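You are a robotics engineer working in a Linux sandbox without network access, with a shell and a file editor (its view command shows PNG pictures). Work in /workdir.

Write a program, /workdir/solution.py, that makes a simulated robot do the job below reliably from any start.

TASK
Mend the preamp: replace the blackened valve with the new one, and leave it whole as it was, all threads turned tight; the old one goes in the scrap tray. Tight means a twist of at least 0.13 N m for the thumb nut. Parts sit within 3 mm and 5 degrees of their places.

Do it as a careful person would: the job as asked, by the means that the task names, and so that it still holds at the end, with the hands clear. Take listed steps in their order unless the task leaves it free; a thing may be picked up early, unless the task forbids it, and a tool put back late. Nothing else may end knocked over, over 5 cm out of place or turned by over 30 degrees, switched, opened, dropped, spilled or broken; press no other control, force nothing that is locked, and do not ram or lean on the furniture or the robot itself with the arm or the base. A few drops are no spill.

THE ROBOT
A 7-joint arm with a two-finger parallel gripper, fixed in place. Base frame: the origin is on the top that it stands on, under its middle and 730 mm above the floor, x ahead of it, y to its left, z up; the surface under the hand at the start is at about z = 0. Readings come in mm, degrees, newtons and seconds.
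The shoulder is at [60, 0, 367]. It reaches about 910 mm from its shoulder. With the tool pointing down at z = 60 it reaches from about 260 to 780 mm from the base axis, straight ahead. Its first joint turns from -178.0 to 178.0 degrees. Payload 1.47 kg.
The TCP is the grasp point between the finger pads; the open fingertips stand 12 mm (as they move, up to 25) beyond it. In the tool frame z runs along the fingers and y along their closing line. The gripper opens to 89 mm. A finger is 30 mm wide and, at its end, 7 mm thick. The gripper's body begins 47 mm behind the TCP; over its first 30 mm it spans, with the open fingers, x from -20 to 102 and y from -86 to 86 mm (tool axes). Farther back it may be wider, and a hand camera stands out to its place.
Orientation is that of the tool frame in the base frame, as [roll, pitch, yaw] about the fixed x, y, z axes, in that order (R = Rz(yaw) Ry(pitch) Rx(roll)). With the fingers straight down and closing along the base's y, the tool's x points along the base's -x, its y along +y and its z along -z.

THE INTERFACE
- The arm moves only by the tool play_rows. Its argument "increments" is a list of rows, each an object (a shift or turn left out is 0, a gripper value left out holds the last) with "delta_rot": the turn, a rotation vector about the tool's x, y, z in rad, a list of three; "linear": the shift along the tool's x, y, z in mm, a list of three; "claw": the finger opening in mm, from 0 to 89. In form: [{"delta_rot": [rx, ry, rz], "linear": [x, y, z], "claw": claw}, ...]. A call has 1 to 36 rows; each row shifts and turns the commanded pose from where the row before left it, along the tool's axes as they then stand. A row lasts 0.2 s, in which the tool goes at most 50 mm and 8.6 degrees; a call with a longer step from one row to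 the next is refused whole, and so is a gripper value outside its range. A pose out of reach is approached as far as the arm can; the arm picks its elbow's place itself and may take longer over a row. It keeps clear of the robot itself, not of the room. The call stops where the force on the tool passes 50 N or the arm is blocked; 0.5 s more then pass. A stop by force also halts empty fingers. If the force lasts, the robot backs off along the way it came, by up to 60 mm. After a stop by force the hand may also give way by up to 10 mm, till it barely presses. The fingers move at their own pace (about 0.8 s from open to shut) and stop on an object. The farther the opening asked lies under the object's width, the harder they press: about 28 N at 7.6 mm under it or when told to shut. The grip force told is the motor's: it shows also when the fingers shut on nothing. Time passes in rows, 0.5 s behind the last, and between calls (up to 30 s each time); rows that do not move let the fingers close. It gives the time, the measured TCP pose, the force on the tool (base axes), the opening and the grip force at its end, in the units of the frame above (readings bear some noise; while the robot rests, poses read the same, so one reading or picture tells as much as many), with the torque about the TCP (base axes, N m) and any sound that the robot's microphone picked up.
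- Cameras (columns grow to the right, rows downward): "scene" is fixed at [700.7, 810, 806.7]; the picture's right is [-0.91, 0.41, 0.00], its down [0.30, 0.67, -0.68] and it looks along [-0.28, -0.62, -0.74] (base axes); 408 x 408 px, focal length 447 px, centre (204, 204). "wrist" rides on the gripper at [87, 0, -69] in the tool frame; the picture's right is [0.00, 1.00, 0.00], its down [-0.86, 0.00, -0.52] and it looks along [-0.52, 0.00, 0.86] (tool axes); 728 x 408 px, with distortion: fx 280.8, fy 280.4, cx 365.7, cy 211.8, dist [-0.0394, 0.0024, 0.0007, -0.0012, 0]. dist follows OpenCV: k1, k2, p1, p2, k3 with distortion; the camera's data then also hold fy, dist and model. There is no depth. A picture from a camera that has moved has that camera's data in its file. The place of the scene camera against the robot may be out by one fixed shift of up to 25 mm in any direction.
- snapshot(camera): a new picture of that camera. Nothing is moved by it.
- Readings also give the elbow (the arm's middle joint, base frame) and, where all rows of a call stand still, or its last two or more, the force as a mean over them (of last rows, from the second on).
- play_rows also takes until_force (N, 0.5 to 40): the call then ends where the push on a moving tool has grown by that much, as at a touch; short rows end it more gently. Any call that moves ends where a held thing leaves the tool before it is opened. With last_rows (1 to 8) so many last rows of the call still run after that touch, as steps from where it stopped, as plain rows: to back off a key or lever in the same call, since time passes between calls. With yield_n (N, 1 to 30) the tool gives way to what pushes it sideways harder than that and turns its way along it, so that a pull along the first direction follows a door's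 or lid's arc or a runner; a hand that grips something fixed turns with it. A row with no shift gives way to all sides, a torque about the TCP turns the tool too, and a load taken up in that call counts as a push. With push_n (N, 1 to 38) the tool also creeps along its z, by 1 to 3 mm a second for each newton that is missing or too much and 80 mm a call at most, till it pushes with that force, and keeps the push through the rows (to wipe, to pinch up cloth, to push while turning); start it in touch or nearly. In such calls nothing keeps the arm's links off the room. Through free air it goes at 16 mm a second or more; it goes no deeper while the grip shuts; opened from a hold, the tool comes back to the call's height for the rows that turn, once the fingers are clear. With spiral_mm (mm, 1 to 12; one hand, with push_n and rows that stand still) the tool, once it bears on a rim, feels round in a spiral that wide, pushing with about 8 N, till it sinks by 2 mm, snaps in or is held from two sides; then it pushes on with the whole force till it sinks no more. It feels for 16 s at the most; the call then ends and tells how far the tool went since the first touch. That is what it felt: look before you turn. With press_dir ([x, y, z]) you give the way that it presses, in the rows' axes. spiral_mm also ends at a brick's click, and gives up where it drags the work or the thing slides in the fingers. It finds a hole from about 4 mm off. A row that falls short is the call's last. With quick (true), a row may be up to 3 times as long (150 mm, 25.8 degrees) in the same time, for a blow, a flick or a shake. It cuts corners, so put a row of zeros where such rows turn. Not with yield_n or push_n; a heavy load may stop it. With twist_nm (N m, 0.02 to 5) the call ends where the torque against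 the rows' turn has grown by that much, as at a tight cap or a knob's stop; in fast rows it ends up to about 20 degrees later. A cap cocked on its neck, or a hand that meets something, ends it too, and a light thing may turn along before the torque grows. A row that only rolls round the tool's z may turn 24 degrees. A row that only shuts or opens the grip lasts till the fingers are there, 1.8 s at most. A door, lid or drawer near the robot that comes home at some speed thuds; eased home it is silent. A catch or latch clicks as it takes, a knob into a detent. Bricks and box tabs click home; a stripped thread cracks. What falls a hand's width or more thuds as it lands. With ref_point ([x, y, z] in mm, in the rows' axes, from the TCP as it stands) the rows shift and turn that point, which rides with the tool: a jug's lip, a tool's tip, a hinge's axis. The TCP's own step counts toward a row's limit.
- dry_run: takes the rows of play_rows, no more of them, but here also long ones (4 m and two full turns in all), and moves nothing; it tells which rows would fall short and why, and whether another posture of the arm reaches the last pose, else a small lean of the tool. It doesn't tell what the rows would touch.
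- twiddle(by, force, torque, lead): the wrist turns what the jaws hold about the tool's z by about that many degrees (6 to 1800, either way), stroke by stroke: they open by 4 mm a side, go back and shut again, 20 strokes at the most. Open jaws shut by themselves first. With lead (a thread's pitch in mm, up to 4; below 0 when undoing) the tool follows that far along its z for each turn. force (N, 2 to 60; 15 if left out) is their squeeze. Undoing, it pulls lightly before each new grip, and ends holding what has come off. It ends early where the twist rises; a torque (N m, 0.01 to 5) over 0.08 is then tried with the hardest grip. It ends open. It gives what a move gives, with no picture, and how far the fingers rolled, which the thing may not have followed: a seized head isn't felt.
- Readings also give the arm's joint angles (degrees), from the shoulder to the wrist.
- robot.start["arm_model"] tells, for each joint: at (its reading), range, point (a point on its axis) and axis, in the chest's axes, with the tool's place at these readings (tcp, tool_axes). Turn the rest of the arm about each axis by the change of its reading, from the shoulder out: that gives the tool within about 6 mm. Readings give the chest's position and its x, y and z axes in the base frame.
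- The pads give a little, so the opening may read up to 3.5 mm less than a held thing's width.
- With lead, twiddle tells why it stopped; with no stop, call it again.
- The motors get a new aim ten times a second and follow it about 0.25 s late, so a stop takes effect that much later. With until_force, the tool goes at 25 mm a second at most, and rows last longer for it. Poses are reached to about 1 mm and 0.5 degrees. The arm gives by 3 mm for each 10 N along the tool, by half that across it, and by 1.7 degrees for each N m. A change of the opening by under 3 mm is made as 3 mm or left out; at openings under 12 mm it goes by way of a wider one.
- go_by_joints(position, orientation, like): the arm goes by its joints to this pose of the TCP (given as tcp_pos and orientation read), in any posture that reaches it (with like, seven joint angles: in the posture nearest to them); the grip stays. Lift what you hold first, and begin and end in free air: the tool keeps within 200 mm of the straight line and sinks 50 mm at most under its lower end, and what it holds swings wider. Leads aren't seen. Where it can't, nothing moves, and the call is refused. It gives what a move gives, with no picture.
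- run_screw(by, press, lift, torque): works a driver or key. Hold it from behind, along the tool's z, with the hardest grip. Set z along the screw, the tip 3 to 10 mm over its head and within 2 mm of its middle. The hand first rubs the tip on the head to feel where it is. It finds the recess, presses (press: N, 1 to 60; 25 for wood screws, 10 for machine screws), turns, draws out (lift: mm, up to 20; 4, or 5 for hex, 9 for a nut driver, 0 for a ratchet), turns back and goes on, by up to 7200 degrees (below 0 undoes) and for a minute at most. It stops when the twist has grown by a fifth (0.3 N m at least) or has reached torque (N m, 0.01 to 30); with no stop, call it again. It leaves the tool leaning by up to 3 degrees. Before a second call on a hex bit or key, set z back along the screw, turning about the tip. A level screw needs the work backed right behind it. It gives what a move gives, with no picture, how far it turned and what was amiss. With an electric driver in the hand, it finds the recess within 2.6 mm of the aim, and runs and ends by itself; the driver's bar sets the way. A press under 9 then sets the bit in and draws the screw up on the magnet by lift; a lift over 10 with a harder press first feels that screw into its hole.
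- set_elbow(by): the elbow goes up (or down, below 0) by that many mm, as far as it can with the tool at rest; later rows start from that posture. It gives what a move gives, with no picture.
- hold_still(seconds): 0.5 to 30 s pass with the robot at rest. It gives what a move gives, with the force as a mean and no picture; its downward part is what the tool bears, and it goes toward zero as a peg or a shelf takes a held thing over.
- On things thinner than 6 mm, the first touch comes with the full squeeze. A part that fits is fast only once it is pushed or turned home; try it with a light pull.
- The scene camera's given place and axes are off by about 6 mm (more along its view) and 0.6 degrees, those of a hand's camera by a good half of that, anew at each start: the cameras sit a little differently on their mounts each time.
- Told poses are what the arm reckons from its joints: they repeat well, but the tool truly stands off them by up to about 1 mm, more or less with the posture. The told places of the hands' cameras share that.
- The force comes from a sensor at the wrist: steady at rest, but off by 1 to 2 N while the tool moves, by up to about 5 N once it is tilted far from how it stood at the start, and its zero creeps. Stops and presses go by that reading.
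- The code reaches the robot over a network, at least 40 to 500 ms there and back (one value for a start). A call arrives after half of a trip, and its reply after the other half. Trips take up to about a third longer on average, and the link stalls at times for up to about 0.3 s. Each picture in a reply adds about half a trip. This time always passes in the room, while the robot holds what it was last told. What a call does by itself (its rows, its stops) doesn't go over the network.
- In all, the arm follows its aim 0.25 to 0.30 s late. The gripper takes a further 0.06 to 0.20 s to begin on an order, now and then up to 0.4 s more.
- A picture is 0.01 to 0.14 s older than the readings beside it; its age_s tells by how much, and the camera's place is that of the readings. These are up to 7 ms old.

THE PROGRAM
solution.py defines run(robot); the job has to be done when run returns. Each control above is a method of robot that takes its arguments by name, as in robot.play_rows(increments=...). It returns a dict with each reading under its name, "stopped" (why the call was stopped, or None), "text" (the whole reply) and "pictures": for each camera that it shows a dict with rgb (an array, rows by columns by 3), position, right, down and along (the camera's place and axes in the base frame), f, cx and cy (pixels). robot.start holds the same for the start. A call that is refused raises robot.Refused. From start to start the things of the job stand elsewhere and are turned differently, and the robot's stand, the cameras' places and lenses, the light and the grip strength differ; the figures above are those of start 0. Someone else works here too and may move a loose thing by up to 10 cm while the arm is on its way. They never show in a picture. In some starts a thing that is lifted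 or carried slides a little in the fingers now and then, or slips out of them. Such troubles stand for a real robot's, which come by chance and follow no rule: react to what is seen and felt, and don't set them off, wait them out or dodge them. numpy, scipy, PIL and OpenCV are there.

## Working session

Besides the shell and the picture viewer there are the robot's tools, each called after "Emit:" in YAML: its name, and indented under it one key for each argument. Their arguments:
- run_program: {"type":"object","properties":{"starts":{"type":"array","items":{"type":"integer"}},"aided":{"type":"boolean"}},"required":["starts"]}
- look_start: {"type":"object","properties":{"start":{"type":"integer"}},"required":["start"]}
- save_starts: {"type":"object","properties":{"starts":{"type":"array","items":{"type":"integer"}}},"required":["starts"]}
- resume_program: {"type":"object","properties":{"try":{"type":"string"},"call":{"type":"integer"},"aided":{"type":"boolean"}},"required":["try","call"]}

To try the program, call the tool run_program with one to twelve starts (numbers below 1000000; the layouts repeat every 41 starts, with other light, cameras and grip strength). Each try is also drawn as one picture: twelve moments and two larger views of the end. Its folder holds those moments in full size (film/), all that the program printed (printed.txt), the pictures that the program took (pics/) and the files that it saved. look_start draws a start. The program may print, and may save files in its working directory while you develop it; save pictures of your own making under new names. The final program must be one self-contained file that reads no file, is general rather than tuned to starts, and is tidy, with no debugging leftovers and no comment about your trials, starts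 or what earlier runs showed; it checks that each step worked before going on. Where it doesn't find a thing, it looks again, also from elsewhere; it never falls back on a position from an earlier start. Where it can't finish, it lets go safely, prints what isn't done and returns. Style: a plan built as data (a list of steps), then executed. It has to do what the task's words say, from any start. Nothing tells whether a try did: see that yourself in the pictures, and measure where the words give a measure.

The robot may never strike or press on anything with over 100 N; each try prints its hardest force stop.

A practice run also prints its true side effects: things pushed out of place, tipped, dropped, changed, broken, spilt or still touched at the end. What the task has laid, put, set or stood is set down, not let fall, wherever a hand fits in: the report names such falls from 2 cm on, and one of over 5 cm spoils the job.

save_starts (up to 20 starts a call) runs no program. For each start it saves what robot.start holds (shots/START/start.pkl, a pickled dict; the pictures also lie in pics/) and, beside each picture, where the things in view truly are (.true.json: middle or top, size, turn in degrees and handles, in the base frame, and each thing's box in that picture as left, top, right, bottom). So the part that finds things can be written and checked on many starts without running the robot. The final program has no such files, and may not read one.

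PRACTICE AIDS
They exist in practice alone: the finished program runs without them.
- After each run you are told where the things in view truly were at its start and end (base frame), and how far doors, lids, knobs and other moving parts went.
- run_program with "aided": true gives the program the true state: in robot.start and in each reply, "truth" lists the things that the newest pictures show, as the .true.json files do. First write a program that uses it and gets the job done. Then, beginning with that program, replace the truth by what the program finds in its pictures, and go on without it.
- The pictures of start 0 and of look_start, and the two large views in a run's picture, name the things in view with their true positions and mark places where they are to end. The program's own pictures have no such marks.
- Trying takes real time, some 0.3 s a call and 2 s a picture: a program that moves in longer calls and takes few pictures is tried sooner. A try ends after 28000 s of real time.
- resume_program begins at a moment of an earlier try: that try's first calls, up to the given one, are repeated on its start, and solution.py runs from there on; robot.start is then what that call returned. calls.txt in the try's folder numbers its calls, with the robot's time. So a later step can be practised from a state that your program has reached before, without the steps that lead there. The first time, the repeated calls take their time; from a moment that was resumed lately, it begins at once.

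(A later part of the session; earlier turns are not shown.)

```bash
cd /workdir && cat src/40_job.py
```

```text
# -------------------------------------------------------------------- the job

NUT_GRIP, GUARD_GRIP, VALVE_GRIP = 27.5, 15.5, 54.0  # the TCP's height over each part's origin
THREAD = 2180.0  # how far a nut turns from tight till it is free
TIGHT = 0.22  # N m
UPRIGHT_REACH = 715.0


class Job(Handler):
    """The steps of the job.  Each can be called again after it has failed."""

    drawn = 0 * UP

    def calibrate(self):
        """Fit the hand camera's place on its mount to four views of the preamp."""
        arm, bench = self.arm, self.bench
        centre = bench.preamp.pose.p * (1, 1, 0)
        self.travel(Pose(centre + UP * 240, downward(self.chain.bearing(centre) + 135)), claw=50)
        views = [self.look()]
        for height in (180, 180, 240):
            arm.roll(90)
            arm.go(Pose(centre + UP * height, arm.aim.R))
            views.append(self.look())
        around = np.arange(-150, 151, 6)
        if not bench.spot(bench.preamp, Sight(views[-1:], bench.wood), grid(around, around, 0) + centre):
            raise Failed("the preamp isn't where it was")
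        tried = []
        for x, y, yaw in sorted(product((0, 5, -5), (0, 5, -5), (0, 4, -4)), key=np.linalg.norm):
            arm.mount[:] = 0
            pose, match = fit(views, bench.preamp.model, bench.preamp.pose @ flat_pose((x, y), yaw), ON_BENCH,
                              (14, 10, 8, 6, 4, 3, 2, 2, 1.5, 1.5), calibrate=True)
            tried.append((match, pose, arm.mount.copy()))
            if match > 0.85:
                break
        match, bench.preamp.pose, mount = max(tried, key=lambda entry: entry[0])
        arm.mount[:] = mount * (match > 0.7)
        if match <= 0.7:
            raise Failed("the pictures of the preamp don't agree")

    # Bringing the preamp within reach

    def slide_preamp(self, shift):
        """Slide the preamp over the bench, holding it by its guard."""
        bench = self.bench
        grips = grips_from_above(GUARD_GRIP, (0, 180))
        ends = [(bench.home(bench.guard) @ grip).shifted(shift) for _, grip in grips]
        grip = self.approach(bench.guard, grips, self.rate(ends, bench.guard.opening, but=[bench.preamp]))
        if grip is None:
            raise Failed("the guard is out of reach")
        self.close_on(bench.guard, grip)
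        before = self.arm.pose.p
        arrived = not self.touch(grip.shifted(shift), force=28, step=3)
        self.arm.grip(bench.guard.opening)
        slid = (self.arm.pose.p - before) * (1, 1, 0)
        bench.preamp.pose, self.drawn = bench.preamp.pose.shifted(slid), self.drawn + slid
        self.go(self.arm.aim.raised(HOVER))
        self.confirm(bench.preamp, self.look())
        if not arrived:
            raise Failed("the preamp doesn't slide as it should")

    def draw_near(self):
        """Slide the preamp toward the robot if the hand can't stand upright over both nuts."""
        bench = self.bench
        studs = np.array([bench.home(nut).p for nut in bench.nuts])
        if self.chain.radius(studs).max() < UPRIGHT_REACH:
            return
        shifts = np.vstack([circle(length, 0, 24) for length in range(10, 130, 8)])
        beyond = np.maximum(self.chain.radius(studs + shifts[:, None]).max(1) - (UPRIGHT_REACH - 12), 0)
        chassis = bench.preamp.pose(Model().box(-98, 98, -37, 73, 10, 10).skin(12))
        room = np.min([bench.distance(chassis + part * shifts[:, None], but=[bench.preamp]).min(1) for part in (0.5, 1)], 0)
        costs = beyond / 4 + np.linalg.norm(shifts, axis=1) / 30 + 8 * np.maximum(1 - room / 25, 0) ** 2
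        self.slide_preamp(shifts[costs.argmin()])

    def slide_back(self):
        if np.linalg.norm(self.drawn) > 5:
            self.slide_preamp(-self.drawn)

    # Thumb nuts

    def stroke(self, nut):
        """The two ends of the widest clear turn of the hand over a nut, as azimuths from its bearing."""
        centre = self.bench.home(nut).p + UP * NUT_GRIP
        offsets = np.arange(-150, 151, 15)
        poses = [Pose(centre, downward(self.chain.bearing(centre) + offset)) for offset in offsets]
        clear = (self.clearance(poses, nut.opening, but=[self.bench.preamp]) > 12) & (self.chain.solve(poses)[1] > 0.05)
        labels, _ = ndimage.label(clear)
        widest = offsets[labels == 1 + np.bincount(labels, minlength=2)[1:].argmax()]
        if len(widest) < 4:
            raise Failed(f"there is no room to turn the {nut.name}")
        return widest[0], widest[-1]

    def nut_grip(self, nut, offset):
        """The grip on a nut on its stud, in its home, with the hand at an azimuth from its bearing."""
        home = self.bench.home(nut)
        return Pose(UP * (NUT_GRIP + nut.undone * PITCH / 360), downward(self.chain.bearing(home.p) + offset - home.yaw))

    def straddle(self, nut):
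        """Bring the open jaws round a nut on its stud; return the ends of their stroke."""
        grip = self.approach(nut, [(0, self.nut_grip(nut, np.mean(self.stroke(nut))))])
        if grip is None:
            raise Failed(f"the {nut.name} is out of reach")
        self.come_down(nut, grip)
        return self.stroke(nut)

    def roll_to(self, nut, offset):
        """Roll the open jaws round a nut to an azimuth from its bearing."""
        aim = self.arm.aim
        self.arm.roll(wrap(azimuth(aim.R[:, 0]) - self.chain.bearing(aim.p)) - offset)
        self.arm.settle(self.bench.home(nut) @ self.nut_grip(nut, offset))

    def unscrew(self, nut):
        """Undo a nut and lift it off its stud."""
        arm = self.arm
        first, last = self.straddle(nut)
        span = last - first
        for _ in range(int(1.6 * THREAD / span)):
            self.roll_to(nut, first)
            self.shut_on(nut)
            rise = min(span, THREAD - nut.undone)
            if not arm.roll(-span, -rise * PITCH / 360):
                raise Failed(f"the {nut.name} won't turn")
            nut.undone += rise
            if nut.undone > THREAD - 50:
                seat, before = arm.aim, arm.force[2]
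                arm.go(seat.raised(4), step=2, rest=2)
                if arm.force[2] > before - 4:
                    self.hold(nut, arm.pose @ Pose(vec(0, 0, NUT_GRIP), turn("x", 180)))
                    self.go(seat.raised(8), step=2)
                    self.go(seat.raised(30), step=10)
                    return
                arm.go(seat)
            arm.grip(nut.opening)
        raise Failed(f"the {nut.name} doesn't come off")

    def remove_nut(self, nut):
        if nut.fitted:
            self.unscrew(nut)
        self.put_aside()

    def screw_down(self, nut):
        """Run a nut down its thread and turn it tight."""
        arm = self.arm
        first, last = self.straddle(nut)
        span = last - first
        for _ in range(int(1.6 * THREAD / span)):
            self.roll_to(nut, last)
            self.shut_on(nut)
            if nut.undone > THREAD - 700:
                arm.go(arm.aim.raised(-1.2))
            drop = min(span, nut.undone)
            snug = not arm.roll(span, drop * PITCH / 360, twist_nm=0.1)
            arm.grip(nut.opening)
            if snug:
                break
            nut.undone -= drop
        else:
            raise Failed(f"the {nut.name} doesn't take its thread")
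        self.roll_to(nut, (first + last) / 2)
        if not any(arm.twiddle(40, TIGHT) for _ in range(3)):
            raise Failed(f"the {nut.name} doesn't get tight")
        arm.grip(nut.opening)
        arm.go(arm.aim.raised(HOVER))

    def fit_nut(self, nut):
        bench = self.bench
        if not nut.fitted:
            self.fetch(nut, grips_from_above(NUT_GRIP, AROUND))
            bearing = self.chain.bearing(bench.home(nut).p)
            across = sorted(wrap(bench.preamp.pose.yaw + vec(90, -90) - bearing), key=abs)
            self.line_up(nut, STUD_TOP - GUARD_TOP, bearing + np.clip(across, *self.stroke(nut)))
            self.sink(nut, STUD_TOP - GUARD_TOP, 3.5, feel=True)
            nut.undone = THREAD
            self.let_go(nut)
        self.screw_down(nut)
        nut.undone = np.clip(self.height_over_home(nut) * 360 / PITCH, 0, THREAD)
        if nut.undone > THREAD / 2:
            self.unscrew(nut)
            raise Failed(f"the {nut.name} bound before it was down")

    # Taking parts out of the preamp and seating them in it

    def lift_out(self, part, grips, height, force):
        """Grip a fitted part and draw it straight up."""
        grip = self.approach(part, grips)
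        if grip is None:
            raise Failed(f"the {part.name} is out of reach")
        self.close_on(part, grip)
        home = self.bench.home(part)
        if self.arm.touch(grip.raised(height), force) and not self.arm.lost:
            self.arm.go(grip)
            raise Failed(f"the {part.name} is stuck")
        self.hold(part, home.raised(height))
        self.check_held()
        self.go(grip.raised(height + 25))

    def seating_costs(self, part, grips, floor):
        """What it costs to seat a part with each of some grips on it, for which its origin is this high."""
        poses = [self.bench.home(part) @ grip.raised(-floor) for _, grip in grips]
        return self.rate(poses, part.opening, but=[self.bench.preamp])

    def fitting(self, part, height=0.0):
        """The tool pose that has the held part at a height over its home."""
        return self.bench.home(part).raised(height) @ self.bench.grasp.inv()

    def line_up(self, part, rim, azimuths=()):
        """Bring the held part just over the rim of its home; a round one with the hand at one of some azimuths.

        It is first set on the rim a little aside: the height felt there lets a picture tell just how it is held.
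        """
        arm, bench = self.arm, self.bench
        spins = [azimuth(self.fitting(part).R[:, 0]) - angle for angle in azimuths] or [0]
        grasps = [bench.grasp @ flat_pose(0 * UP, spin) for spin in spins]
        costs = self.rate([bench.home(part) @ grasp.inv() for grasp in grasps], part.opening, but=[bench.preamp])
        if np.isinf(costs.min()):
            raise Failed(f"the place of the {part.name} is out of reach")
        bench.grasp = grasps[(costs + 0.2 * np.arange(len(costs))).argmin()]
        for _ in range(3):
            before = bench.preamp.pose
            self.travel(self.fitting(part, rim + 25))
            view = self.look()
            self.check_grasp(view)
            self.confirm(bench.preamp, view)
            if np.linalg.norm(bench.preamp.pose.p - before.p) < 12:
                break
        for offset in (3.5, -4.5) if part is bench.guard else (2.2, -3):
            aside = self.fitting(part, rim).shifted(offset * arm.aim.R[:, 1])
            self.go(aside.raised(10), step=5)
            if self.touch(aside.raised(-5)):
                self.check_grasp(self.look(), bench.home(part).p[2] + rim)
                self.go(arm.aim.raised(3))
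                return
            self.go(aside.raised(10), step=5)
        raise Failed(f"the {part.name} meets no rim")

    def sink(self, part, rim, enough, feel=False):
        """Lower a part that is lined up till it has sunk enough below the rim, lifting it for each new try."""
        arm, bench = self.arm, self.bench
        for attempt, miss in enumerate([*np.zeros((3, 3)), *circle(0.7, 0, 5), *circle(1.4, 0, 6)]):
            goal = self.fitting(part, rim).shifted(miss)
            arm.settle(goal.raised(3))
            self.touch(goal.raised(-enough - 7), force=4)
            if 0.5 < goal.p[2] - arm.pose.p[2] < enough:
                self.touch(goal.raised(-enough - 7), force=8)
            if feel and attempt and goal.p[2] - arm.pose.p[2] < 2:
                arm.feel_round()
                self.check_held()
            sunk = goal.p[2] - arm.pose.p[2]
            if sunk > enough:
                return
            view = self.look()
            if sunk < 0.5:
                self.check_grasp(view, bench.home(part).p[2] + rim)
            if attempt:
                self.confirm(bench.preamp, view)
            self.go(arm.aim.raised(3 + max(sunk, 0)))
        raise Failed(f"the {part.name} doesn't go into its place")

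    def let_go(self, part):
        """Leave the held part fitted."""
        self.release(part.posture)
        self.bench.set_fitted(part, True)

    def height_over_home(self, part):
        """How far a fitted part stands over its home, as seen from where the hand is."""
        view = self.look()
        self.confirm(self.bench.preamp, view)
        home = self.bench.home(part)
        pose, match = best_fit([view], part.model, [home.raised(z) for z in (0, 2.5, 5)], AT_HOME)
        if match < 0.5:
            raise Failed(f"the {part.name} is not to be seen in its place")
        return pose.p[2] - home.p[2]

    # The guard

    def remove_guard(self):
        if self.bench.guard.fitted:
            self.lift_out(self.bench.guard, grips_from_above(GUARD_GRIP, (0, 180)), 16, 12)
        self.put_aside()

    def fit_guard(self):
        guard = self.bench.guard
        if not guard.fitted:
            grips = grips_from_above(GUARD_HEIGHT + GUARD_GRIP, (0, 180))
            self.fetch(guard, grips, self.seating_costs(guard, grips, GUARD_HEIGHT))
            self.line_up(guard, GUARD_RIM)
            self.sink(guard, GUARD_RIM, GUARD_RIM - 2)
            self.let_go(guard)

    # The valves

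    def tell_valves_apart(self):
        """See which of the two fitted valves is the blackened one, from as many sides as that takes."""
        bench = self.bench
        sockets = [Pose(vec(SOCKET * side, 0, SOCKET_TOP)) for side in (-1, 1)]
        for angle in (-90, 90, -45, 135):
            self.travel(bench.preamp.place @ Pose(UP * 160 - 30 * heading(angle), downward(angle)), claw=80)
            view = self.look()
            self.confirm(bench.preamp, view)
            signs = np.subtract(*(soundness(view, bench.preamp.pose @ socket) for socket in sockets))
            if abs(np.sign(signs).sum()) == 2 and np.abs(signs).min() > 0.08:
                bench.old.home = bench.new.home = sockets[int(signs[0] > 0)]
                return
        raise Failed("the two valves look alike")

    def pull_old_valve(self):
        if self.bench.old.fitted:
            self.lift_out(self.bench.old, grips_from_above(VALVE_GRIP, (0, 180, 20, 160, -20, 200)), 22, 30)

    def scrap_old_valve(self):
        """Lay the old valve in the tray, as flat as the hand can, and see that it lies there."""
        bench, old = self.bench, self.bench.old
        if bench.held is not old and old.posture is not SCRAPPED:
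            self.seize(old)
        if bench.held:
            self.inspect(bench.tray)
            tray = bench.tray.pose
            turns = [downward(tray.yaw + angle, lean) for angle in AROUND for lean in range(0, 66, 5)]
            poses = [self.resting(tray.p, axes, TRAY_FLOOR) for axes in turns]
            across, _, slope = np.array([(pose @ bench.grasp).R[:, 2] @ tray.R for pose in poses]).T
            costs = self.rate(poses, old.opening, way=UP * HOVER) + 3 * slope ** 2 + 2 * across ** 2
            if np.isinf(costs.min()):
                raise Failed("the scrap tray is out of reach")
            goal = poses[costs.argmin()]
            self.travel(goal.raised(HOVER))
            self.set_down(goal, SCRAPPED)
        self.inspect(old)
        if old.posture is not SCRAPPED:
            raise Failed("the blackened valve doesn't lie in the tray")
        old.postures = [SCRAPPED]

    def stand_up(self, valve):
        """Stand a valve on its pins, so that it can be gripped from above."""
        self.inspect(valve)
        if valve.posture is not STANDING:
            self.fetch(valve, low_grips(valve, (42,), 180 + vec(0, 10, -10, 20, -20, 30, -30), (55, 60, 51), (0,)))
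            self.check_grasp(self.look())
            self.put_aside()

    def find_stripe(self, valve):
        """The azimuth of a standing valve's stripe, from a view that faces it."""
        centre = valve.pose.p * (1, 1, 0) + UP * (PIN + VALVE_GRIP + HOVER)
        bearing, offset = self.chain.bearing(centre), 0.0
        for _ in range(7):
            self.travel(Pose(centre, downward(bearing + np.clip(offset, -155, 155))), claw=valve.opening)
            view = self.look()
            self.confirm(valve, view)
            if valve.posture is not STANDING:
                raise Failed(f"the {valve.name} has fallen over")
            centre = vec(*valve.pose.p[:2], centre[2])
            angle = stripe_angle(view, valve.pose)
            if angle is None:
                offset = wrap(offset + 75)
                continue
            stripe = valve.pose.yaw + angle - 90
            if abs(wrap(stripe - azimuth(view.camera.p - centre))) < 30:
                return stripe
            offset = wrap(stripe - bearing)
        raise Failed(f"the stripe on the {valve.name} is not to be seen")

    def fit_new_valve(self):
        """Grip the standing valve with its stripe in the camera's sight, and put it in with that toward the mark."""
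        bench, new = self.bench, self.bench.new
        self.stand_up(new)
        new.pose = stood = flat_pose(new.pose.p, self.find_stripe(new) + 90, PIN)
        offsets = vec(40, -40, 50, -50, 60, -60)
        grips = grips_from_above(PIN + VALVE_GRIP, offsets - 90)
        self.fetch(new, grips, self.seating_costs(new, grips, PIN) + np.abs(offsets) / 20)
        view = self.look()
        self.check_grasp(view)
        angle = stripe_angle(view, view.tool @ bench.grasp)
        if np.linalg.norm(new.pose.p - stood.p) > 5 or abs(angle or 0) > 10:
            raise Failed("the new valve has been turned since its stripe was seen")
        self.line_up(new, PIN)
        for _ in range(3):
            self.sink(new, PIN, 0.7)
            self.touch(self.fitting(new, -9), force=26)
            if self.arm.pose.p[2] < self.fitting(new).p[2] + 1.5:
                return self.let_go(new)
            self.go(self.fitting(new, PIN + 3), step=3)
        raise Failed("the new valve doesn't go home")

    # Ending and recovering

    def look_over(self):
        """See that the preamp is whole and that the old valve lies in the tray, and leave the hand clear."""
        self.inspect(self.bench.old)
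        self.inspect(self.bench.preamp)
        self.go(self.chain.overhead(self.arm.aim, 330))

    def get_clear(self):
        """Get the hand away from whatever it is at."""
        arm = self.arm
        arm.aim = arm.pose
        if not self.bench.held and arm.gap < 70:
            arm.grip(max(arm.gap + 14, 30))
        if arm.aim.p[2] < CRUISE - HOVER:
            self.touch(arm.aim.backed(HOVER), force=15, step=5)

    def recover(self):
        """After a failure: get the hand clear and empty, and take a fresh look at the bench."""
        self.shunned.append(self.headed_for)
        self.get_clear()
        self.survey()
        self.put_aside()

    def give_up(self):
        """Leave the hand empty and clear, lowering what it holds onto whatever is below if there is no better place."""
        with suppress(Failed):
            self.get_clear()
            self.put_aside()
        with suppress(Failed):
            if self.bench.held and self.touch(self.arm.aim.raised(15 - self.arm.aim.p[2]), step=5):
                self.release(self.bench.held.posture)
            self.go(self.chain.overhead(self.arm.aim, 330))


# ------------------------------------------------------------------- the plan

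TRIES = 4


def make_plan(job):
    """The steps in their order: what each is called, what does it, and on what."""
    left, right = job.bench.nuts
    return [
        ("find the things on the bench", job.survey),
        ("calibrate the hand camera", job.calibrate),
        ("bring the preamp within reach", job.draw_near),
        ("take off the left thumb nut", job.remove_nut, left),
        ("take off the right thumb nut", job.remove_nut, right),
        ("take off the guard", job.remove_guard),
        ("tell which valve is blackened", job.tell_valves_apart),
        ("pull the blackened valve", job.pull_old_valve),
        ("lay the blackened valve in the scrap tray", job.scrap_old_valve),
        ("fit the new valve", job.fit_new_valve),
        ("put the guard back", job.fit_guard),
        ("screw on the left thumb nut", job.fit_nut, left),
        ("screw on the right thumb nut", job.fit_nut, right),
        ("slide the preamp back", job.slide_back),
        ("look the work over", job.look_over),
    ]


def carry_out(job, name, action, *arguments):
    """Do a step, recovering and trying again if it fails; tell whether it worked."""
    for attempt in range(TRIES):
        try:
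            if attempt:
                job.recover()
            action(*arguments)
            return True
        except Failed as trouble:
            print(f"Trying to {name}: {trouble}.")
    return False


def run(robot):
    job = Job(robot)
    plan = make_plan(job)
    for number, step in enumerate(plan):
        if not carry_out(job, *step):
            job.give_up()
            print("Not done: " + "; ".join(name for name, *_ in plan[number:]) + ".")
            return
    print("The preamp is mended.")
```

```bash
cd /workdir && cat src/30_hand.py src/20_arm.py
```

```text
# ------------------------------------------------------------------- handling

HOVER, CRUISE = 45.0, 230.0
AROUND = np.arange(0, 360, 15.0)

# Rounds of views over the bench: bearing from the mat's, radius, lean and height.
SURVEYS = (((25, 420, 30, 390), (5, 570, 20, 390), (-15, 420, 30, 390)),
           ((-10, 640, 25, 330), (25, 640, 25, 330), (45, 430, 15, 390), (5, 380, 5, 390)))


def grips_from_above(height, azimuths):
    return [(0.0, Pose(UP * height, downward(angle))) for angle in azimuths]


def low_grips(part, stations, azimuths, leans, rolls):
    """Grips, at some stations along a low part's x, with which the hand just clears the bench."""
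    hands = np.vstack([hand_skin(gap) for gap in (part.width, part.opening)])
    grips = []
    for station, angle, lean, roll in product(stations, azimuths, leans, rolls):
        axes = turn("z", angle) @ turn("x", roll) @ downward(0, lean)
        pose = Pose(vec(station, 0, 0) - axes @ vec(-6 * np.sign(lean), 0, 15), axes)
        skew = 0 if part.posture is NUT_FLAT else wrap(2 * angle) / 2
        cost = (skew / 25) ** 2 + (roll / 12) ** 2 + ((station - stations[0]) / 35) ** 2 + abs(lean - leans[0]) / 60
        grips.append((cost, pose.raised(2.5 - pose(hands)[:, 2].min())))
    return grips


class Handler:
    """Looking, travelling, picking up and setting down."""

    def __init__(self, robot):
        self.arm, self.bench = Arm(robot), Bench()
        self.chain = self.arm.chain
        self.headed_for, self.shunned = self.arm.aim, []
        self.bearing = self.mat_bearing(View(robot.start["pictures"]["scene"]))

    # Looking

    def look(self):
        view = self.arm.look()
        if self.bench.held:
            view.blinds.append((self.bench.held.model, view.tool @ self.bench.grasp))
        return view

    def mat_bearing(self, view):
        """The bearing of the cutting mat, round which the job lies; None if the view doesn't show it."""
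        points = view.at_height(np.argwhere(green_pixels(view))[:, ::-1], 0.0)
        points = points[self.chain.radius(points) < 950]
        return self.chain.bearing(np.median(points, 0)) if len(points) > 1000 else None

    def view_from_above(self, bearing, radius, lean, height):
        pose = Pose(self.chain.foot + heading(bearing) * radius + UP * height, downward(bearing, lean))
        self.arm.swing(pose, self.chain.solve([pose])[0][0])
        return self.look()

    def survey(self):
        """Find all loose things and map the bench, from as many places as that takes."""
        arm, bench = self.arm, self.bench
        arm.go(self.chain.overhead(arm.aim, 330), claw=None if bench.held else 0)
        start = self.chain.bearing(arm.aim.p)
        for offset in (0, -60, 60, -120, 120):
            if self.bearing is None:
                self.bearing = self.mat_bearing(self.view_from_above(np.clip(start + offset, -170, 170), 430, 30, 390))
        if self.bearing is None:
            raise Failed("the cutting mat is not to be seen")
        span = np.arange(-1000, 1000, 6)
        spots = grid(span, span, 0)
        spots = spots[(np.abs(self.chain.radius(spots) - 570) < 380) &
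                      (unit(spots - self.chain.foot) @ heading(self.bearing + 5) > 0.25)]
        views, missing = [], bench.loose()
        for places in SURVEYS:
            views += [self.view_from_above(self.bearing + offset, *place) for offset, *place in places]
            bench.wood = wood_hues(views)
            if bench.wood is None:
                continue
            sight = Sight(views, bench.wood)
            missing = [part for part in missing if not (part.pose and bench.confirm(part, sight, spots))]
            missing = [part for part in missing
                       if (part.pose and places is not SURVEYS[-1]) or not bench.spot(part, sight, spots)]
            if not missing:
                bench.ground = Ground(sight, bench.things())
                return
        self.bearing = None if bench.wood is None else self.bearing
        raise Failed("can't find the " + ", the ".join(part.name for part in missing))

    def confirm(self, part, view):
        if not self.bench.confirm(part, Sight([view], self.bench.wood)):
            raise Failed(f"the {part.name} isn't where it was")

    def inspect(self, part):
        """Look down on a loose part, past whatever is held, and bring its pose up to date."""
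        arm, bench = self.arm, self.bench
        skin = part.pose(part.model.skin(20))
        turns = list(product(np.arange(-150, 181, 30), (0, 25)))
        poses = [Pose(part.pose(part.model.middle), downward(azimuth(arm.aim.R[:, 0]) + angle, lean)).backed(CRUISE - 20)
                 for angle, lean in turns]
        hidden = [sum(model.hides(other.local(pose(arm.camera.p)), other.local(skin)).mean()
                      for model, other in bench.things([part, bench.tray])) for pose in poses]
        costs = self.rate(poses, arm.gap, self.load(), way=0 * UP) + np.abs(turns) @ (0.002, 0.015) + 3 * vec(*hidden)
        self.travel(poses[costs.argmin()])
        self.confirm(part, self.look())

    def check_grasp(self, view, height=None):
        """Bring the held part's place in the jaws up to date, at the height that it is felt to have; it may slip."""
        bench = self.bench
        held, slides, slack = view.tool @ bench.grasp, (0, 4, -4, 8, -8), IN_JAWS
        if height is not None:
            held, slack = held.raised(height - held.p[2]), slack * (1, 1, 0.01, 1, 1, 1)
        pads = view.tool.backed(-15)

        def slipped(swings, freedom):
            slips = sorted(product(slides, slides if height is None else (0,), swings), key=np.linalg.norm)
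            guesses = [pads @ Pose(vec(x, 0, z), turn("y", swing)) @ pads.inv() @ held for x, z, swing in slips]
            return best_fit([view], bench.held.model, guesses, slack * (1, 1, 1, 1, freedom, 1), pads.R)

        pose, match = slipped((0,), 0.02)
        if match < 0.65:
            swung = slipped((0, 7, -7, 14, -14), 1)
            pose, match = swung if swung[1] > 0.8 else (pose, match)
        if match < 0.45:
            raise Failed(f"the {bench.held.name} doesn't sit well in the jaws")
        bench.grasp = view.tool.inv() @ pose

    def check_held(self):
        """Make sure that what should be in the jaws still is."""
        part = self.bench.held
        if part and (self.arm.gap < part.width - 6 or self.arm.lost):
            part.pose, self.bench.held = self.arm.pose @ self.bench.grasp, None
            raise Failed(f"the {part.name} slipped out of the jaws")

    # Travelling

    def clearance(self, poses, gap, load=None, but=()):
        """For each tool pose, how far the hand and its load (points in the tool frame) are from obstacles."""
        hand = hand_skin(gap)
        skin = hand if load is None else np.vstack([hand, load])
        points = np.array([pose(skin) for pose in poses])
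        gaps = [self.bench.distance(points, but), 10 * points[:, :len(hand), 2]]
        rims = np.vstack([pose(model.rims) for model, pose in self.bench.things(but)] + [-1000 * UP])
        rims = np.array([pose.local(rims) for pose in poses])
        return np.hstack(gaps + [solid.distance(rims) for solid in hand_bulk(gap)]).min(1)

    def rate(self, poses, gap, load=None, but=(), way=None):
        """What it costs to come down to each tool pose: much near obstacles and limits, endless beyond them."""
        joints, ease = self.chain.solve(poses)
        costs, able = np.full(len(poses), np.inf), np.flatnonzero(ease > 0.08)
        if len(able):
            near = [poses[i] for i in able]
            hover = [pose.backed(HOVER) if way is None else pose.shifted(way) for pose in near]
            high = [self.chain.overhead(pose, CRUISE) for pose in hover]
            between = [Pose((a.p + b.p) / 2, a.R) for a, b in zip(hover, high)]
            room = np.min([self.clearance(stage, gap, load, but) for stage in (near, hover, between, high)], 0)
            ease = np.min([ease[able], self.chain.solve(hover)[1], self.chain.solve(high)[1]], 0)
            cost = 3 * np.maximum(1 - room / 22, 0) ** 2 + 3 * np.maximum(1 - ease / 0.6, 0) ** 2
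            cost += np.abs(joints[able] - self.arm.joints).max(1) / 1000
            for bad in self.shunned:
                cost += [2 * (np.linalg.norm(pose.p - bad.p) < 40 and np.linalg.norm(pose.R - bad.R) < 0.4) for pose in hover]
            costs[able] = np.where((room > 3) & (ease > 0.08), cost, np.inf)
        return costs

    def load(self):
        return self.bench.grasp(self.bench.held.model.skin(15)) if self.bench.held else None

    def travel(self, goal, claw=None):
        """Go to a pose by way of a height at which nothing is in the way."""
        arm, chain = self.arm, self.chain
        self.headed_for, gap = goal, max(arm.gap, claw or 0)
        for height in (CRUISE - 50, CRUISE, 310, 390):
            start, end = chain.overhead(arm.aim, height), chain.overhead(goal, height)
            first = chain.descend(start.p[None], start.R[None], arm.joints[None])[0][0]
            last = chain.solve([end])[0][0]
            places, axes, _ = chain.forward(np.linspace(first, last, 24))
            if self.clearance(list(map(Pose, places, axes)), gap, self.load()).min() > 30:
                break
        if start.p[2] > arm.aim.p[2]:
            self.go(start)
        try:
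            arm.swing(end, last)
        finally:
            self.check_held()
        if claw and abs(claw - arm.gap) > 2:
            arm.grip(claw)
        if np.linalg.norm(goal.p - end.p) > 0 and self.touch(goal, force=10, step=5):
            raise Failed("the hand met something on its way down")

    def go(self, *goals, **options):
        try:
            self.arm.go(*goals, **options)
        finally:
            self.check_held()

    def touch(self, goal, force=3.0, step=2.0):
        touched = self.arm.touch(goal, force, step)
        self.check_held()
        return touched

    # Picking up

    def approach(self, part, grips, also=0, limit=np.inf):
        """Hover over the best of some grips on a part, and return it; None if none of them will do.

        grips are (cost, tool pose) in the part's level frame, or in its home if it is fitted.
        The part is looked at from there, and followed if it isn't where it was.
        """
        bench = self.bench
        watched = bench.preamp if part.fitted else part

        def frame_now():
            return bench.home(part) if part.fitted else part.place

        for _ in range(4):
            before, posture = frame_now(), part.posture
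            poses = [before @ grip for _, grip in grips]
            costs = np.array([cost for cost, _ in grips]) + self.rate(poses, part.opening, but=[watched]) + also
            if costs.min() >= limit:
                return None
            grip = grips[costs.argmin()][1]
            self.travel((before @ grip).backed(HOVER), claw=part.opening)
            self.confirm(watched, self.look())
            after = frame_now()
            if part.posture is not posture:
                raise Failed(f"the {part.name} doesn't lie as it did")
            if np.linalg.norm(after.p - before.p) < 12 and abs(wrap(after.yaw - before.yaw)) < 10:
                return after @ grip
        raise Failed(f"the {part.name} keeps moving")

    def come_down(self, part, grip):
        """Go from a hover to the grip on a part."""
        self.go(grip.backed(HOVER - 12))
        if self.touch(grip, force=6, step=4):
            self.go(grip.backed(HOVER))
            raise Failed(f"the fingers met something at the {part.name}")

    def shut_on(self, part):
        self.arm.grip(0)
        if not -5 < self.arm.gap - part.width < 3.5:
            raise Failed(f"the jaws missed the {part.name}")

    def close_on(self, part, grip):
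        self.come_down(part, grip)
        self.shut_on(part)

    def hold(self, part, pose):
        """Note that a part, which was at a pose, is now held, centred and squared by the jaws."""
        grasp = self.arm.pose.inv() @ pose
        axis = grasp.R[:, 2]
        waist = grasp.p + axis * ((vec(0, 0, 15) - grasp.p) @ axis)
        square = frame(axis * (1, 0, 1), grasp.R[:, 0]) @ grasp.R.T
        self.bench.held = part
        self.bench.grasp = Pose(waist * (1, 0, 1) + square @ (grasp.p - waist), square @ grasp.R)
        self.bench.set_fitted(part, False)

    def pick_up(self, part, grips, also=0, limit=np.inf):
        """Pick up a loose part; tell whether any of the grips would do."""
        grip = self.approach(part, grips, also, limit)
        if grip is None:
            return False
        self.close_on(part, grip)
        self.hold(part, part.pose)
        self.go(grip.raised(10), step=5)
        self.go(grip.backed(HOVER))
        return True

    def seize(self, part):
        """Pick up a loose part in any way."""
        leans = (0, 18, -18, 35, -35)
        if part.posture is NUT_FLAT:
            grips = low_grips(part, (0,), AROUND, leans, (0,))
        elif part.posture is GUARD_FLAT:
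            grips = low_grips(part, (0, 25, -25, 50, -50), (0, 180), leans, (0, 12, -12))
        elif part.posture is STANDING:
            grips = [(abs(lean) / 40, Pose(UP * 48, downward(angle, lean)).backed(18))
                     for angle, lean in product(AROUND, leans)]
        else:
            skews = [end + skew for end in (0, 180) for skew in range(-45, 46, 15)]
            grips = low_grips(part, (42,), skews, leans, (0, 10, -10, 20, -20))
        if not self.pick_up(part, grips):
            raise Failed(f"the {part.name} lies out of reach")

    def fetch(self, part, grips, also=0):
        """Pick up a loose part by one of some grips; if it lies badly for all of them, first lay it elsewhere."""
        costs = np.array([cost for cost, _ in grips]) + also
        if self.pick_up(part, grips, also, limit=costs.min() + 2):
            return
        self.seize(part)
        self.put_aside(grips[costs.argmin()][1])
        if not self.pick_up(part, grips, also):
            raise Failed(f"the {part.name} lies out of reach")

    # Setting down

    def resting(self, spot, axes, floor=0.0):
        """The tool pose with these axes at which the held part just rests on a floor, with its middle over a spot."""
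        load = self.load() @ axes.T
        middle = (load.min(0) + load.max(0)) / 2
        return Pose(vec(spot[0] - middle[0], spot[1] - middle[1], floor - load[:, 2].min()), axes)

    def free_places(self, turns, count=250):
        """Some tool poses, each with one of these axes, that set the held part on roomy bare bench, and their costs."""
        bench, opening = self.bench, self.bench.held.opening
        span = np.arange(-900, 900, 15)
        spots = grid(span, span, 0)
        spots = spots[(bench.ground.room_at(spots) > 20) & (np.abs(self.chain.radius(spots) - 490) < 180)]
        fingers = grid((-15, 15), (-opening / 2 - 8, opening / 2 + 8), 20)
        options = []
        for axes in turns:
            over = self.resting(0 * UP, axes)
            feet = spots[:, None] + over(np.vstack([self.load()[::3], fingers])) * (1, 1, 0) + UP * 5
            room = np.minimum(bench.ground.room_at(feet), bench.distance(feet)).min(1)
            costs = 4 * np.maximum(1 - room / 40, 0) ** 2 + np.linalg.norm(spots - bench.preamp.pose.p, axis=1) / 1000
            if bench.new in bench.loose():
                costs += np.maximum(1 - np.linalg.norm(feet - bench.new.pose.p, axis=2).min(1) / 130, 0)
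            best = np.argsort(costs)[:count // len(turns)]
            options += [(costs[i], over.shifted(spots[i])) for i in best if room[i] > 6]
        if not options:
            raise Failed(f"there is no room to set the {bench.held.name} down")
        costs, poses = zip(*options)
        return poses, costs + self.rate(poses, opening, self.load(), way=UP * HOVER)

    def release(self, posture):
        """Let go of the held part where it rests, and draw back from it."""
        arm, bench = self.arm, self.bench
        self.go(arm.aim.raised(0.5))
        part, bench.held = bench.held, None
        part.pose, part.posture = arm.pose @ bench.grasp, posture
        arm.grip(part.opening)
        arm.go(arm.aim.backed(HOVER), step=15)

    def set_down(self, goal, posture):
        """Lower the held part from above a tool pose till it rests, and let go of it."""
        if self.touch(goal.raised(9), force=5, step=5) or not self.touch(goal.raised(-9)):
            self.go(goal.raised(HOVER))
            raise Failed(f"the {self.bench.held.name} doesn't come to rest where it should")
        self.release(posture)

    def put_aside(self, next_grip=None):
        """Set whatever is held on the bare bench, if need be where a next grip on it is easy."""
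        bench, part = self.bench, self.bench.held
        if not part:
            return
        posture, axes = part.postures[0], bench.grasp.R.T
        if STANDING in part.postures:
            if -bench.grasp.R[2, 2] > np.cos(np.radians(45)):
                posture = STANDING
            else:
                axes = frame(vec(1, 0, 0), UP) @ frame(bench.grasp.R[:, 2], -UP).T
        poses, costs = self.free_places([turn("z", angle) @ axes for angle in AROUND])
        if next_grip:
            costs += self.rate([posture.place(pose @ bench.grasp) @ next_grip for pose in poses], part.opening)
        if np.isinf(costs.min()):
            raise Failed(f"there is no room to set the {part.name} down")
        goal = poses[costs.argmin()]
        self.travel(goal.raised(HOVER))
        like, seen = Sight([self.look()], bench.wood).each(BENCH, goal(self.load()) * (1, 1, 0))
        if (seen - like).sum() > 0.4 * seen.sum() + 3:
            raise Failed(f"the place for the {part.name} isn't free")
        self.set_down(goal, posture)


# ----------------------------------------------------------------------- arm

class Chain:
    """The arm's kinematics, for many poses at once, with the elbow kept upright."""

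    DRIVEN = [0, 1, 3, 4, 5, 6]
    LEVER, WRIST, EASY_REACH = 300.0, 240.0, 700.0

    def __init__(self, start):
        model = start["arm_model"]
        chest = Pose(vec(*start["chest position"]), np.array(start["chest axes"]).T)
        self.at = np.array(model["at"])
        self.low, self.high = np.array(model["range"]).T
        self.points, self.axes = chest(model["point"]), unit(np.array(model["axis"]) @ chest.R.T)
        self.tool = chest @ Pose(vec(*model["tcp"]), np.array(model["tool_axes"]).T)
        self.shoulder, self.foot = self.points[1], self.points[1] * (1, 1, 0)

    def forward(self, joints):
        """The tool's places, its axes and the Jacobians at these joint angles."""
        R, shift = np.tile(np.eye(3), (len(joints), 1, 1)), np.zeros((len(joints), 3))
        axes, points = [], []
        for axis, point, angle in zip(self.axes, self.points, np.radians(joints - self.at).T):
            axes.append(R @ axis)
            points.append(R @ point + shift)
            swing = turn_by(axes[-1] * angle[:, None])
            R, shift = swing @ R, np.einsum("nij,nj->ni", swing, shift - points[-1]) + points[-1]
        p = R @ self.tool.p + shift
        columns = [np.hstack([np.cross(a, p - b), a * self.LEVER]) for a, b in zip(axes, points)]
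        return p, R @ self.tool.R, np.stack(columns, -1)

    def descend(self, p, R, joints):
        """Damped Newton steps from these joint angles toward the poses."""
        joints = np.array(joints, float)
        for _ in range(30):
            at, axes, jacobian = self.forward(joints)
            twist = Rotation.from_matrix(R @ axes.transpose(0, 2, 1)).as_rotvec()
            miss = np.hstack([p - at, twist * self.LEVER])
            J = jacobian[:, :, self.DRIVEN]
            step = np.linalg.solve(J.transpose(0, 2, 1) @ J + 20 * np.eye(6),
                                   np.einsum("nij,ni->nj", J, miss)[..., None])[..., 0]
            joints[:, self.DRIVEN] += np.degrees(step / np.maximum(np.abs(step).max(1, keepdims=True) / 0.4, 1))
        joints[:, [4, 6]] = wrap(joints[:, [4, 6]])
        room = np.minimum(joints - self.low, self.high - joints).min(1)
        agility = np.linalg.svd(J, compute_uv=False)[:, -1]
        ease = np.min([room / 25, agility / 60, (joints[:, 1] + 60) / 30], 0).clip(0, 1)
        return joints, np.where(np.linalg.norm(miss, axis=1) < 0.5, ease, 0)

    def solve(self, poses):
        """Joint angles for each pose and their ease, from 0 (out of reach) to 1."""
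        p, R = np.array([pose.p for pose in poses]), np.array([pose.R for pose in poses])
        wrist = p - self.WRIST * R[:, :, 2] - self.shoulder
        seed = np.tile(vec(0, 10, 0, 100, 0, 60, 0), (len(poses), 1))
        seed[:, 0] = np.degrees(np.arctan2(wrist[:, 1], wrist[:, 0]))
        spare = self.forward(seed)[1].transpose(0, 2, 1) @ R
        seed[:, 6] = np.degrees(np.arctan2(spare[:, 1, 0] - spare[:, 0, 1], spare[:, 0, 0] + spare[:, 1, 1]))
        return self.descend(p, R, seed)

    def overhead(self, pose, height):
        """The pose raised to a height, and drawn in as far as that needs."""
        pose = pose.raised(max(height - pose.p[2], 0))
        wrist = pose.backed(self.WRIST).p - self.shoulder
        excess = np.hypot(*wrist[:2]) - np.sqrt(max(self.EASY_REACH ** 2 - wrist[2] ** 2, 0))
        return pose.shifted(-heading(azimuth(wrist)) * max(excess, 0))

    def radius(self, p):
        return np.linalg.norm((p - self.shoulder)[..., :2], axis=-1)

    def bearing(self, p):
        return azimuth(p - self.shoulder)


class Arm:
    """The robot's controls, with a record of the pose that it was last told to take."""

    def __init__(self, robot):
        self.robot, self.chain = robot, Chain(robot.start)
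        self.note(robot.start)
        self.aim = self.pose
        self.mount = np.zeros(6)
        self.camera = self.pose.inv() @ View(robot.start["pictures"]["wrist"]).told

    def call(self, control, **arguments):
        try:
            self.note(control(**arguments))
        except self.robot.Refused as refusal:
            raise Failed(f"the robot refused: {refusal}") from None

    def note(self, reply):
        self.pose = Pose(vec(*reply["tcp_pos"]),
                         Rotation.from_euler("xyz", reply["orientation"], degrees=True).as_matrix())
        self.joints, self.force = vec(*reply["joint angles"]), vec(*reply["wrist_force"])
        self.gap, self.text, self.stopped = reply["finger_gap"], reply["text"], reply["stopped"]
        self.lost = "left the" in (self.stopped or "")

    def play(self, poses, claw=None, **options):
        """Play a row for each pose, carrying over what rounding leaves; tell whether nothing stopped the arm."""
        rows, here = [], self.aim
        for pose in poses:
            shift, twist = here.local(pose.p).round(1), turn_between(here.R, pose.R).round(3)
            rows.append({"linear": shift.tolist(), "delta_rot": twist.tolist()})
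            here = here.nudged(np.r_[shift, twist])
        if claw is not None:
            rows[0]["claw"] = float(claw)
        for first in range(0, len(rows), 36):
            self.call(self.robot.play_rows, increments=rows[first:first + 36], **options)
            if self.stopped:
                self.aim = self.pose
                return False
        self.aim = here
        return True

    def move(self, *goals, step=40.0, rest=0, **options):
        """Go in straight lines through some poses, and rest for some rows; tell whether nothing stopped the arm."""
        poses = []
        for start, goal in zip((self.aim, *goals), goals):
            way = np.r_[start.local(goal.p), turn_between(start.R, goal.R)]
            count = int(max(np.linalg.norm(way[:3]) / step, np.linalg.norm(way[3:]) / np.radians(8))) + 1
            poses += [start.nudged(way * (i + 1) / count) for i in range(count)]
        return self.play(poses + poses[-1:] * rest, **options)

    def go(self, *goals, **options):
        """A move through free air."""
        if not self.move(*goals, **options):
            raise Failed(f"the arm was stopped on its way: {self.stopped}")

    def touch(self, goal, force=3.0, step=2.0):
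        """Go gently toward a pose; tell whether something was met on the way."""
        start, way = self.aim, unit(goal.p - self.aim.p)
        if self.move(goal, step=step, until_force=force):
            return False
        self.aim = Pose(start.p + way * ((self.pose.p - start.p) @ way), goal.R)
        return True

    def settle(self, goal):
        """Go to a pose in free air, and take out most of what the readings still show of a miss."""
        self.go(goal, step=10)
        for _ in range(2):
            miss = goal.p - self.pose.p
            if np.linalg.norm(miss * (1, 1, 0.5)) < 0.7:
                break
            self.aim = self.aim.shifted(-0.6 * miss)
            self.go(goal)

    def roll(self, degrees, advance=0.0, **options):
        """Roll about the tool's axis while advancing along it."""
        count = int(abs(degrees) / 23.5) + 1
        way = vec(0, 0, advance, 0, 0, np.radians(degrees))
        return self.play([self.aim.nudged(way * (i + 1) / count) for i in range(count)], **options)

    def grip(self, opening):
        self.play([self.aim], claw=opening)

    def feel_round(self):
        """Bear lightly along the tool's axis, and feel round for a hole till the held thing sinks into it."""
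        self.play([self.aim] * 4, push_n=8, spiral_mm=3)
        self.aim = self.pose

    def twiddle(self, degrees, torque):
        """Turn a nut on by up to some degrees; tell whether the twist rose to the torque."""
        self.call(self.robot.twiddle, by=degrees, torque=torque, lead=PITCH, force=30)
        self.aim = self.pose
        return "rose to the torque" in self.text

    def swing(self, goal, joints):
        """Go to a pose by the joints, in stages if the way bends much, and by rows if that is refused."""
        places, axes, _ = self.chain.forward(np.linspace(self.joints, joints, 13))
        way = list(map(Pose, places, axes))
        if np.linalg.norm(places[6] - places[::12].mean(0)) > 140 or places[6, 2] < places[::12, 2].min() - 25:
            self.swing(way[6], (self.joints + joints) / 2)
            return self.swing(goal, joints)
        try:
            self.call(self.robot.go_by_joints, position=goal.p.tolist(), like=joints.tolist(),
                      orientation=Rotation.from_matrix(goal.R).as_euler("xyz", degrees=True).tolist())
            self.aim = self.pose if self.stopped else goal
        except Failed:
            self.move(*way[1:-1], goal)
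        if self.stopped or np.linalg.norm(self.pose.p - goal.p) > 10:
            raise Failed(f"the arm didn't get there: {self.stopped}")

    def look(self):
        """A view from the hand camera, placed by the tool's readings, with which its own data don't quite agree."""
        self.call(self.robot.hold_still, seconds=0.5)
        view = View(self.robot.snapshot(camera="wrist")["pictures"]["wrist"], self.mount)
        view.tool, view.told = self.pose, self.pose @ self.camera
        view.blinds.append((hand_model(self.gap), view.tool))
        return view
```

Emit:
run_program:
  starts: [0,2,3,5,7,8]
  aided: true

```text
start 0: the program ran to its end; ended at 893 s after 490 calls; force stops 0; side effects: none; picture: runs/035_start0/film.png
truly, at the start (base frame, mm): valve preamp middle [554.0, 371.0, 58.0], turned -114.0 degrees; valve guard middle [538.0, 379.0, 100.0], turned -114.0 degrees; valve middle [550.0, 406.0, 61.0], turned -114.0 degrees; valve middle [405.0, 238.0, 15.0], turned 122.0 degrees; thumb nut middle [570.0, 454.0, 112.0], turned -114.0 degrees; thumb nut middle [505.0, 304.0, 112.0], turned -114.0 degrees; blackened valve middle [526.0, 351.0, 61.0], turned -114.0 degrees; scrap tray top [498.0, 67.0, 4.0], turned 67.0 degrees
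truly, at the end (base frame, mm): valve preamp middle [554.0, 371.0, 58.0], turned -114.0 degrees; valve guard middle [538.0, 378.0, 100.0], turned -114.0 degrees; valve middle [550.0, 406.0, 61.0], turned -114.0 degrees; valve middle [526.0, 351.0, 61.0], turned -114.0 degrees; thumb nut middle [570.0, 454.0, 112.0], turned -111.0 degrees; thumb nut middle [505.0, 303.0, 112.0], turned 72.0 degrees; blackened valve middle [498.0, 77.0, 19.0], turned -118.0 degrees; valve block middle [716.0, 225.0, 10.0], turned -135.0 degrees; scrap tray middle [499.0, 67.0, 13.0], turned 67.0 degrees
The preamp is mended.

start 2: the program ran to its end; ended at 837 s after 507 calls; force stops 0; side effects: none; picture: runs/035_start2/film.png
truly, at the start (base frame, mm): valve preamp middle [518.0, 317.0, 58.0], turned -142.0 degrees; valve guard middle [507.0, 332.0, 100.0], turned -142.0 degrees; valve middle [531.0, 350.0, 61.0], turned -142.0 degrees; valve middle [601.0, 225.0, 15.0], turned -133.0 degrees; thumb nut middle [572.0, 382.0, 112.0], turned -142.0 degrees; thumb nut middle [442.0, 281.0, 112.0], turned -142.0 degrees; blackened valve middle [483.0, 313.0, 61.0], turned -142.0 degrees; scrap tray top [530.0, 71.0, 4.0], turned -135.0 degrees; scrap tray middle [530.0, 71.0, 13.0], turned -135.0 degrees; noise module middle [460.0, -3.0, 26.0], turned -138.0 degrees; valve block middle [751.0, 331.0, 10.0], turned -135.0 degrees
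truly, at the end (base frame, mm): valve preamp middle [518.0, 317.0, 58.0], turned -142.0 degrees; valve guard middle [507.0, 331.0, 100.0], turned -142.0 degrees; valve middle [531.0, 350.0, 61.0], turned -142.0 degrees; valve middle [484.0, 314.0, 62.0], turned -142.0 degrees; thumb nut middle [572.0, 382.0, 112.0], turned -122.0 degrees; thumb nut middle [442.0, 281.0, 112.0], turned -125.0 degrees; blackened valve middle [530.0, 66.0, 19.0], turned 35.0 degrees; scrap tray top [530.0, 71.0, 4.0], turned -135.0 degrees; valve block middle [751.0, 331.0, 10.0], turned -135.0 degrees; scrap tray middle [530.0, 71.0, 13.0], turned -135.0 degrees
The preamp is mended.

start 3: the program ran to its end; ended at 1202 s after 628 calls; force stops 0; side effects: none; picture: runs/035_start3/film.png
truly, at the start (base frame, mm): valve preamp middle [521.0, 310.0, 58.0], turned -123.0 degrees; valve guard middle [506.0, 320.0, 100.0], turned -123.0 degrees; valve middle [523.0, 345.0, 61.0], turned -123.0 degrees; valve middle [662.0, 189.0, 15.0], turned 52.0 degrees; thumb nut middle [551.0, 389.0, 112.0], turned -123.0 degrees; thumb nut middle [461.0, 252.0, 112.0], turned -123.0 degrees; blackened valve middle [490.0, 295.0, 61.0], turned -123.0 degrees; scrap tray top [566.0, 36.0, 4.0], turned -135.0 degrees
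truly, at the end (base frame, mm): valve preamp middle [521.0, 310.0, 58.0], turned -123.0 degrees; valve guard middle [505.0, 320.0, 100.0], turned -123.0 degrees; valve middle [522.0, 345.0, 61.0], turned -123.0 degrees; valve middle [490.0, 295.0, 61.0], turned -123.0 degrees; thumb nut middle [551.0, 389.0, 112.0], turned 89.0 degrees; thumb nut middle [461.0, 252.0, 112.0], turned -122.0 degrees; blackened valve middle [562.0, 27.0, 19.0], turned -141.0 degrees; scrap tray top [566.0, 36.0, 4.0], turned -135.0 degrees; valve block middle [786.0, 296.0, 10.0], turned -135.0 degrees; scrap tray middle [566.0, 36.0, 13.0], turned -135.0 degrees
Trying to lay the blackened valve in the scrap tray: the blackened valve isn't where it was.
Trying to fit the new valve: the new valve doesn't go home.
Trying to screw on the left thumb nut: the jaws missed the left thumb nut.
Trying to screw on the left thumb nut: the left thumb nut slipped out of the jaws.
The preamp is mended.

start 5: the program ran to its end; ended at 935 s after 564 calls; force stops 0; side effects: none; picture: runs/035_start5/film.png
truly, at the start (base frame, mm): valve preamp middle [612.0, 388.0, 58.0], turned -111.0 degrees; valve guard middle [595.0, 395.0, 100.0], turned -111.0 degrees; valve middle [605.0, 423.0, 61.0], turned -111.0 degrees; valve middle [750.0, 200.0, 15.0], turned -69.0 degrees; thumb nut middle [623.0, 471.0, 112.0], turned -111.0 degrees; thumb nut middle [566.0, 318.0, 112.0], turned -111.0 degrees; blackened valve middle [584.0, 367.0, 61.0], turned -111.0 degrees; scrap tray top [632.0, 142.0, 4.0], turned 33.0 degrees; scrap tray middle [632.0, 142.0, 13.0], turned 33.0 degrees; noise module middle [530.0, -3.0, 26.0], turned -138.0 degrees
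truly, at the end (base frame, mm): valve preamp middle [593.0, 381.0, 58.0], turned -111.0 degrees; valve guard middle [577.0, 388.0, 100.0], turned -110.0 degrees; valve middle [587.0, 415.0, 61.0], turned -111.0 degrees; valve middle [566.0, 359.0, 61.0], turned -111.0 degrees; thumb nut middle [605.0, 464.0, 112.0], turned -104.0 degrees; thumb nut middle [548.0, 310.0, 112.0], turned -82.0 degrees; blackened valve middle [636.0, 134.0, 19.0], turned 27.0 degrees; scrap tray top [632.0, 142.0, 4.0], turned 33.0 degrees; valve block middle [822.0, 331.0, 10.0], turned -135.0 degrees; scrap tray middle [632.0, 142.0, 13.0], turned 33.0 degrees
Trying to slide the preamp back: the preamp doesn't slide as it should.
Trying to slide the preamp back: the preamp doesn't slide as it should.
Trying to slide the preamp back: the preamp doesn't slide as it should.
Not done: slide the preamp back; look the work over.

start 7: the program ran to its end; ended at 814 s after 485 calls; force stops 0; side effects: none; picture: runs/035_start7/film.png
truly, at the start (base frame, mm): valve preamp middle [364.0, 92.0, 58.0], turned -115.0 degrees; valve guard middle [348.0, 99.0, 100.0], turned -115.0 degrees; valve middle [361.0, 127.0, 61.0], turned -115.0 degrees; valve middle [508.0, 270.0, 15.0], turned 103.0 degrees; thumb nut middle [383.0, 174.0, 112.0], turned -115.0 degrees; thumb nut middle [314.0, 25.0, 112.0], turned -115.0 degrees; blackened valve middle [335.0, 72.0, 61.0], turned -115.0 degrees; scrap tray top [495.0, -35.0, 4.0], turned -135.0 degrees; noise module middle [424.0, -109.0, 26.0], turned -138.0 degrees; scrap tray middle [495.0, -35.0, 13.0], turned -135.0 degrees; preamp leaflet middle [720.0, -82.0, 133.0], turned -135.0 degrees; modular synth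 case middle [245.0, -175.0, 22.0], turned -135.0 degrees; modular synth leaflet middle [406.0, -420.0, 133.0], turned -135.0 degrees
truly, at the end (base frame, mm): valve preamp middle [364.0, 92.0, 58.0], turned -115.0 degrees; valve guard middle [348.0, 100.0, 100.0], turned -115.0 degrees; valve middle [361.0, 127.0, 61.0], turned -115.0 degrees; valve middle [335.0, 72.0, 61.0], turned -115.0 degrees; thumb nut middle [383.0, 174.0, 112.0], turned -12.0 degrees; thumb nut middle [313.0, 25.0, 112.0], turned 56.0 degrees; blackened valve middle [486.0, -40.0, 19.0], turned 50.0 degrees; scrap tray top [495.0, -35.0, 4.0], turned -135.0 degrees; scrap tray middle [495.0, -35.0, 13.0], turned -135.0 degrees; noise module middle [424.0, -109.0, 26.0], turned -138.0 degrees; modular synth case middle [245.0, -175.0, 22.0], turned -135.0 degrees
The preamp is mended.

start 8: the program ran to its end; ended at 826 s after 484 calls; force stops 0; side effects: none; picture: runs/035_start8/film.png
truly, at the start (base frame, mm): valve preamp middle [535.0, 299.0, 58.0], turned -143.0 degrees; valve guard middle [524.0, 314.0, 100.0], turned -143.0 degrees; valve middle [548.0, 332.0, 61.0], turned -143.0 degrees; valve middle [669.0, 251.0, 15.0], turned 26.0 degrees; thumb nut middle [589.0, 363.0, 112.0], turned -143.0 degrees; thumb nut middle [458.0, 264.0, 112.0], turned -143.0 degrees; blackened valve middle [500.0, 295.0, 61.0], turned -143.0 degrees; scrap tray top [566.0, 36.0, 4.0], turned -135.0 degrees
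truly, at the end (base frame, mm): valve preamp middle [534.0, 299.0, 58.0], turned -143.0 degrees; valve guard middle [524.0, 313.0, 100.0], turned -143.0 degrees; valve middle [547.0, 332.0, 61.0], turned -143.0 degrees; valve middle [500.0, 295.0, 61.0], turned -143.0 degrees; thumb nut middle [589.0, 363.0, 112.0], turned -122.0 degrees; thumb nut middle [458.0, 264.0, 112.0], turned -129.0 degrees; blackened valve middle [563.0, 46.0, 19.0], turned -120.0 degrees; scrap tray top [566.0, 36.0, 4.0], turned -135.0 degrees; valve block middle [786.0, 296.0, 10.0], turned -135.0 degrees; scrap tray middle [566.0, 36.0, 13.0], turned -135.0 degrees
The preamp is mended.
```

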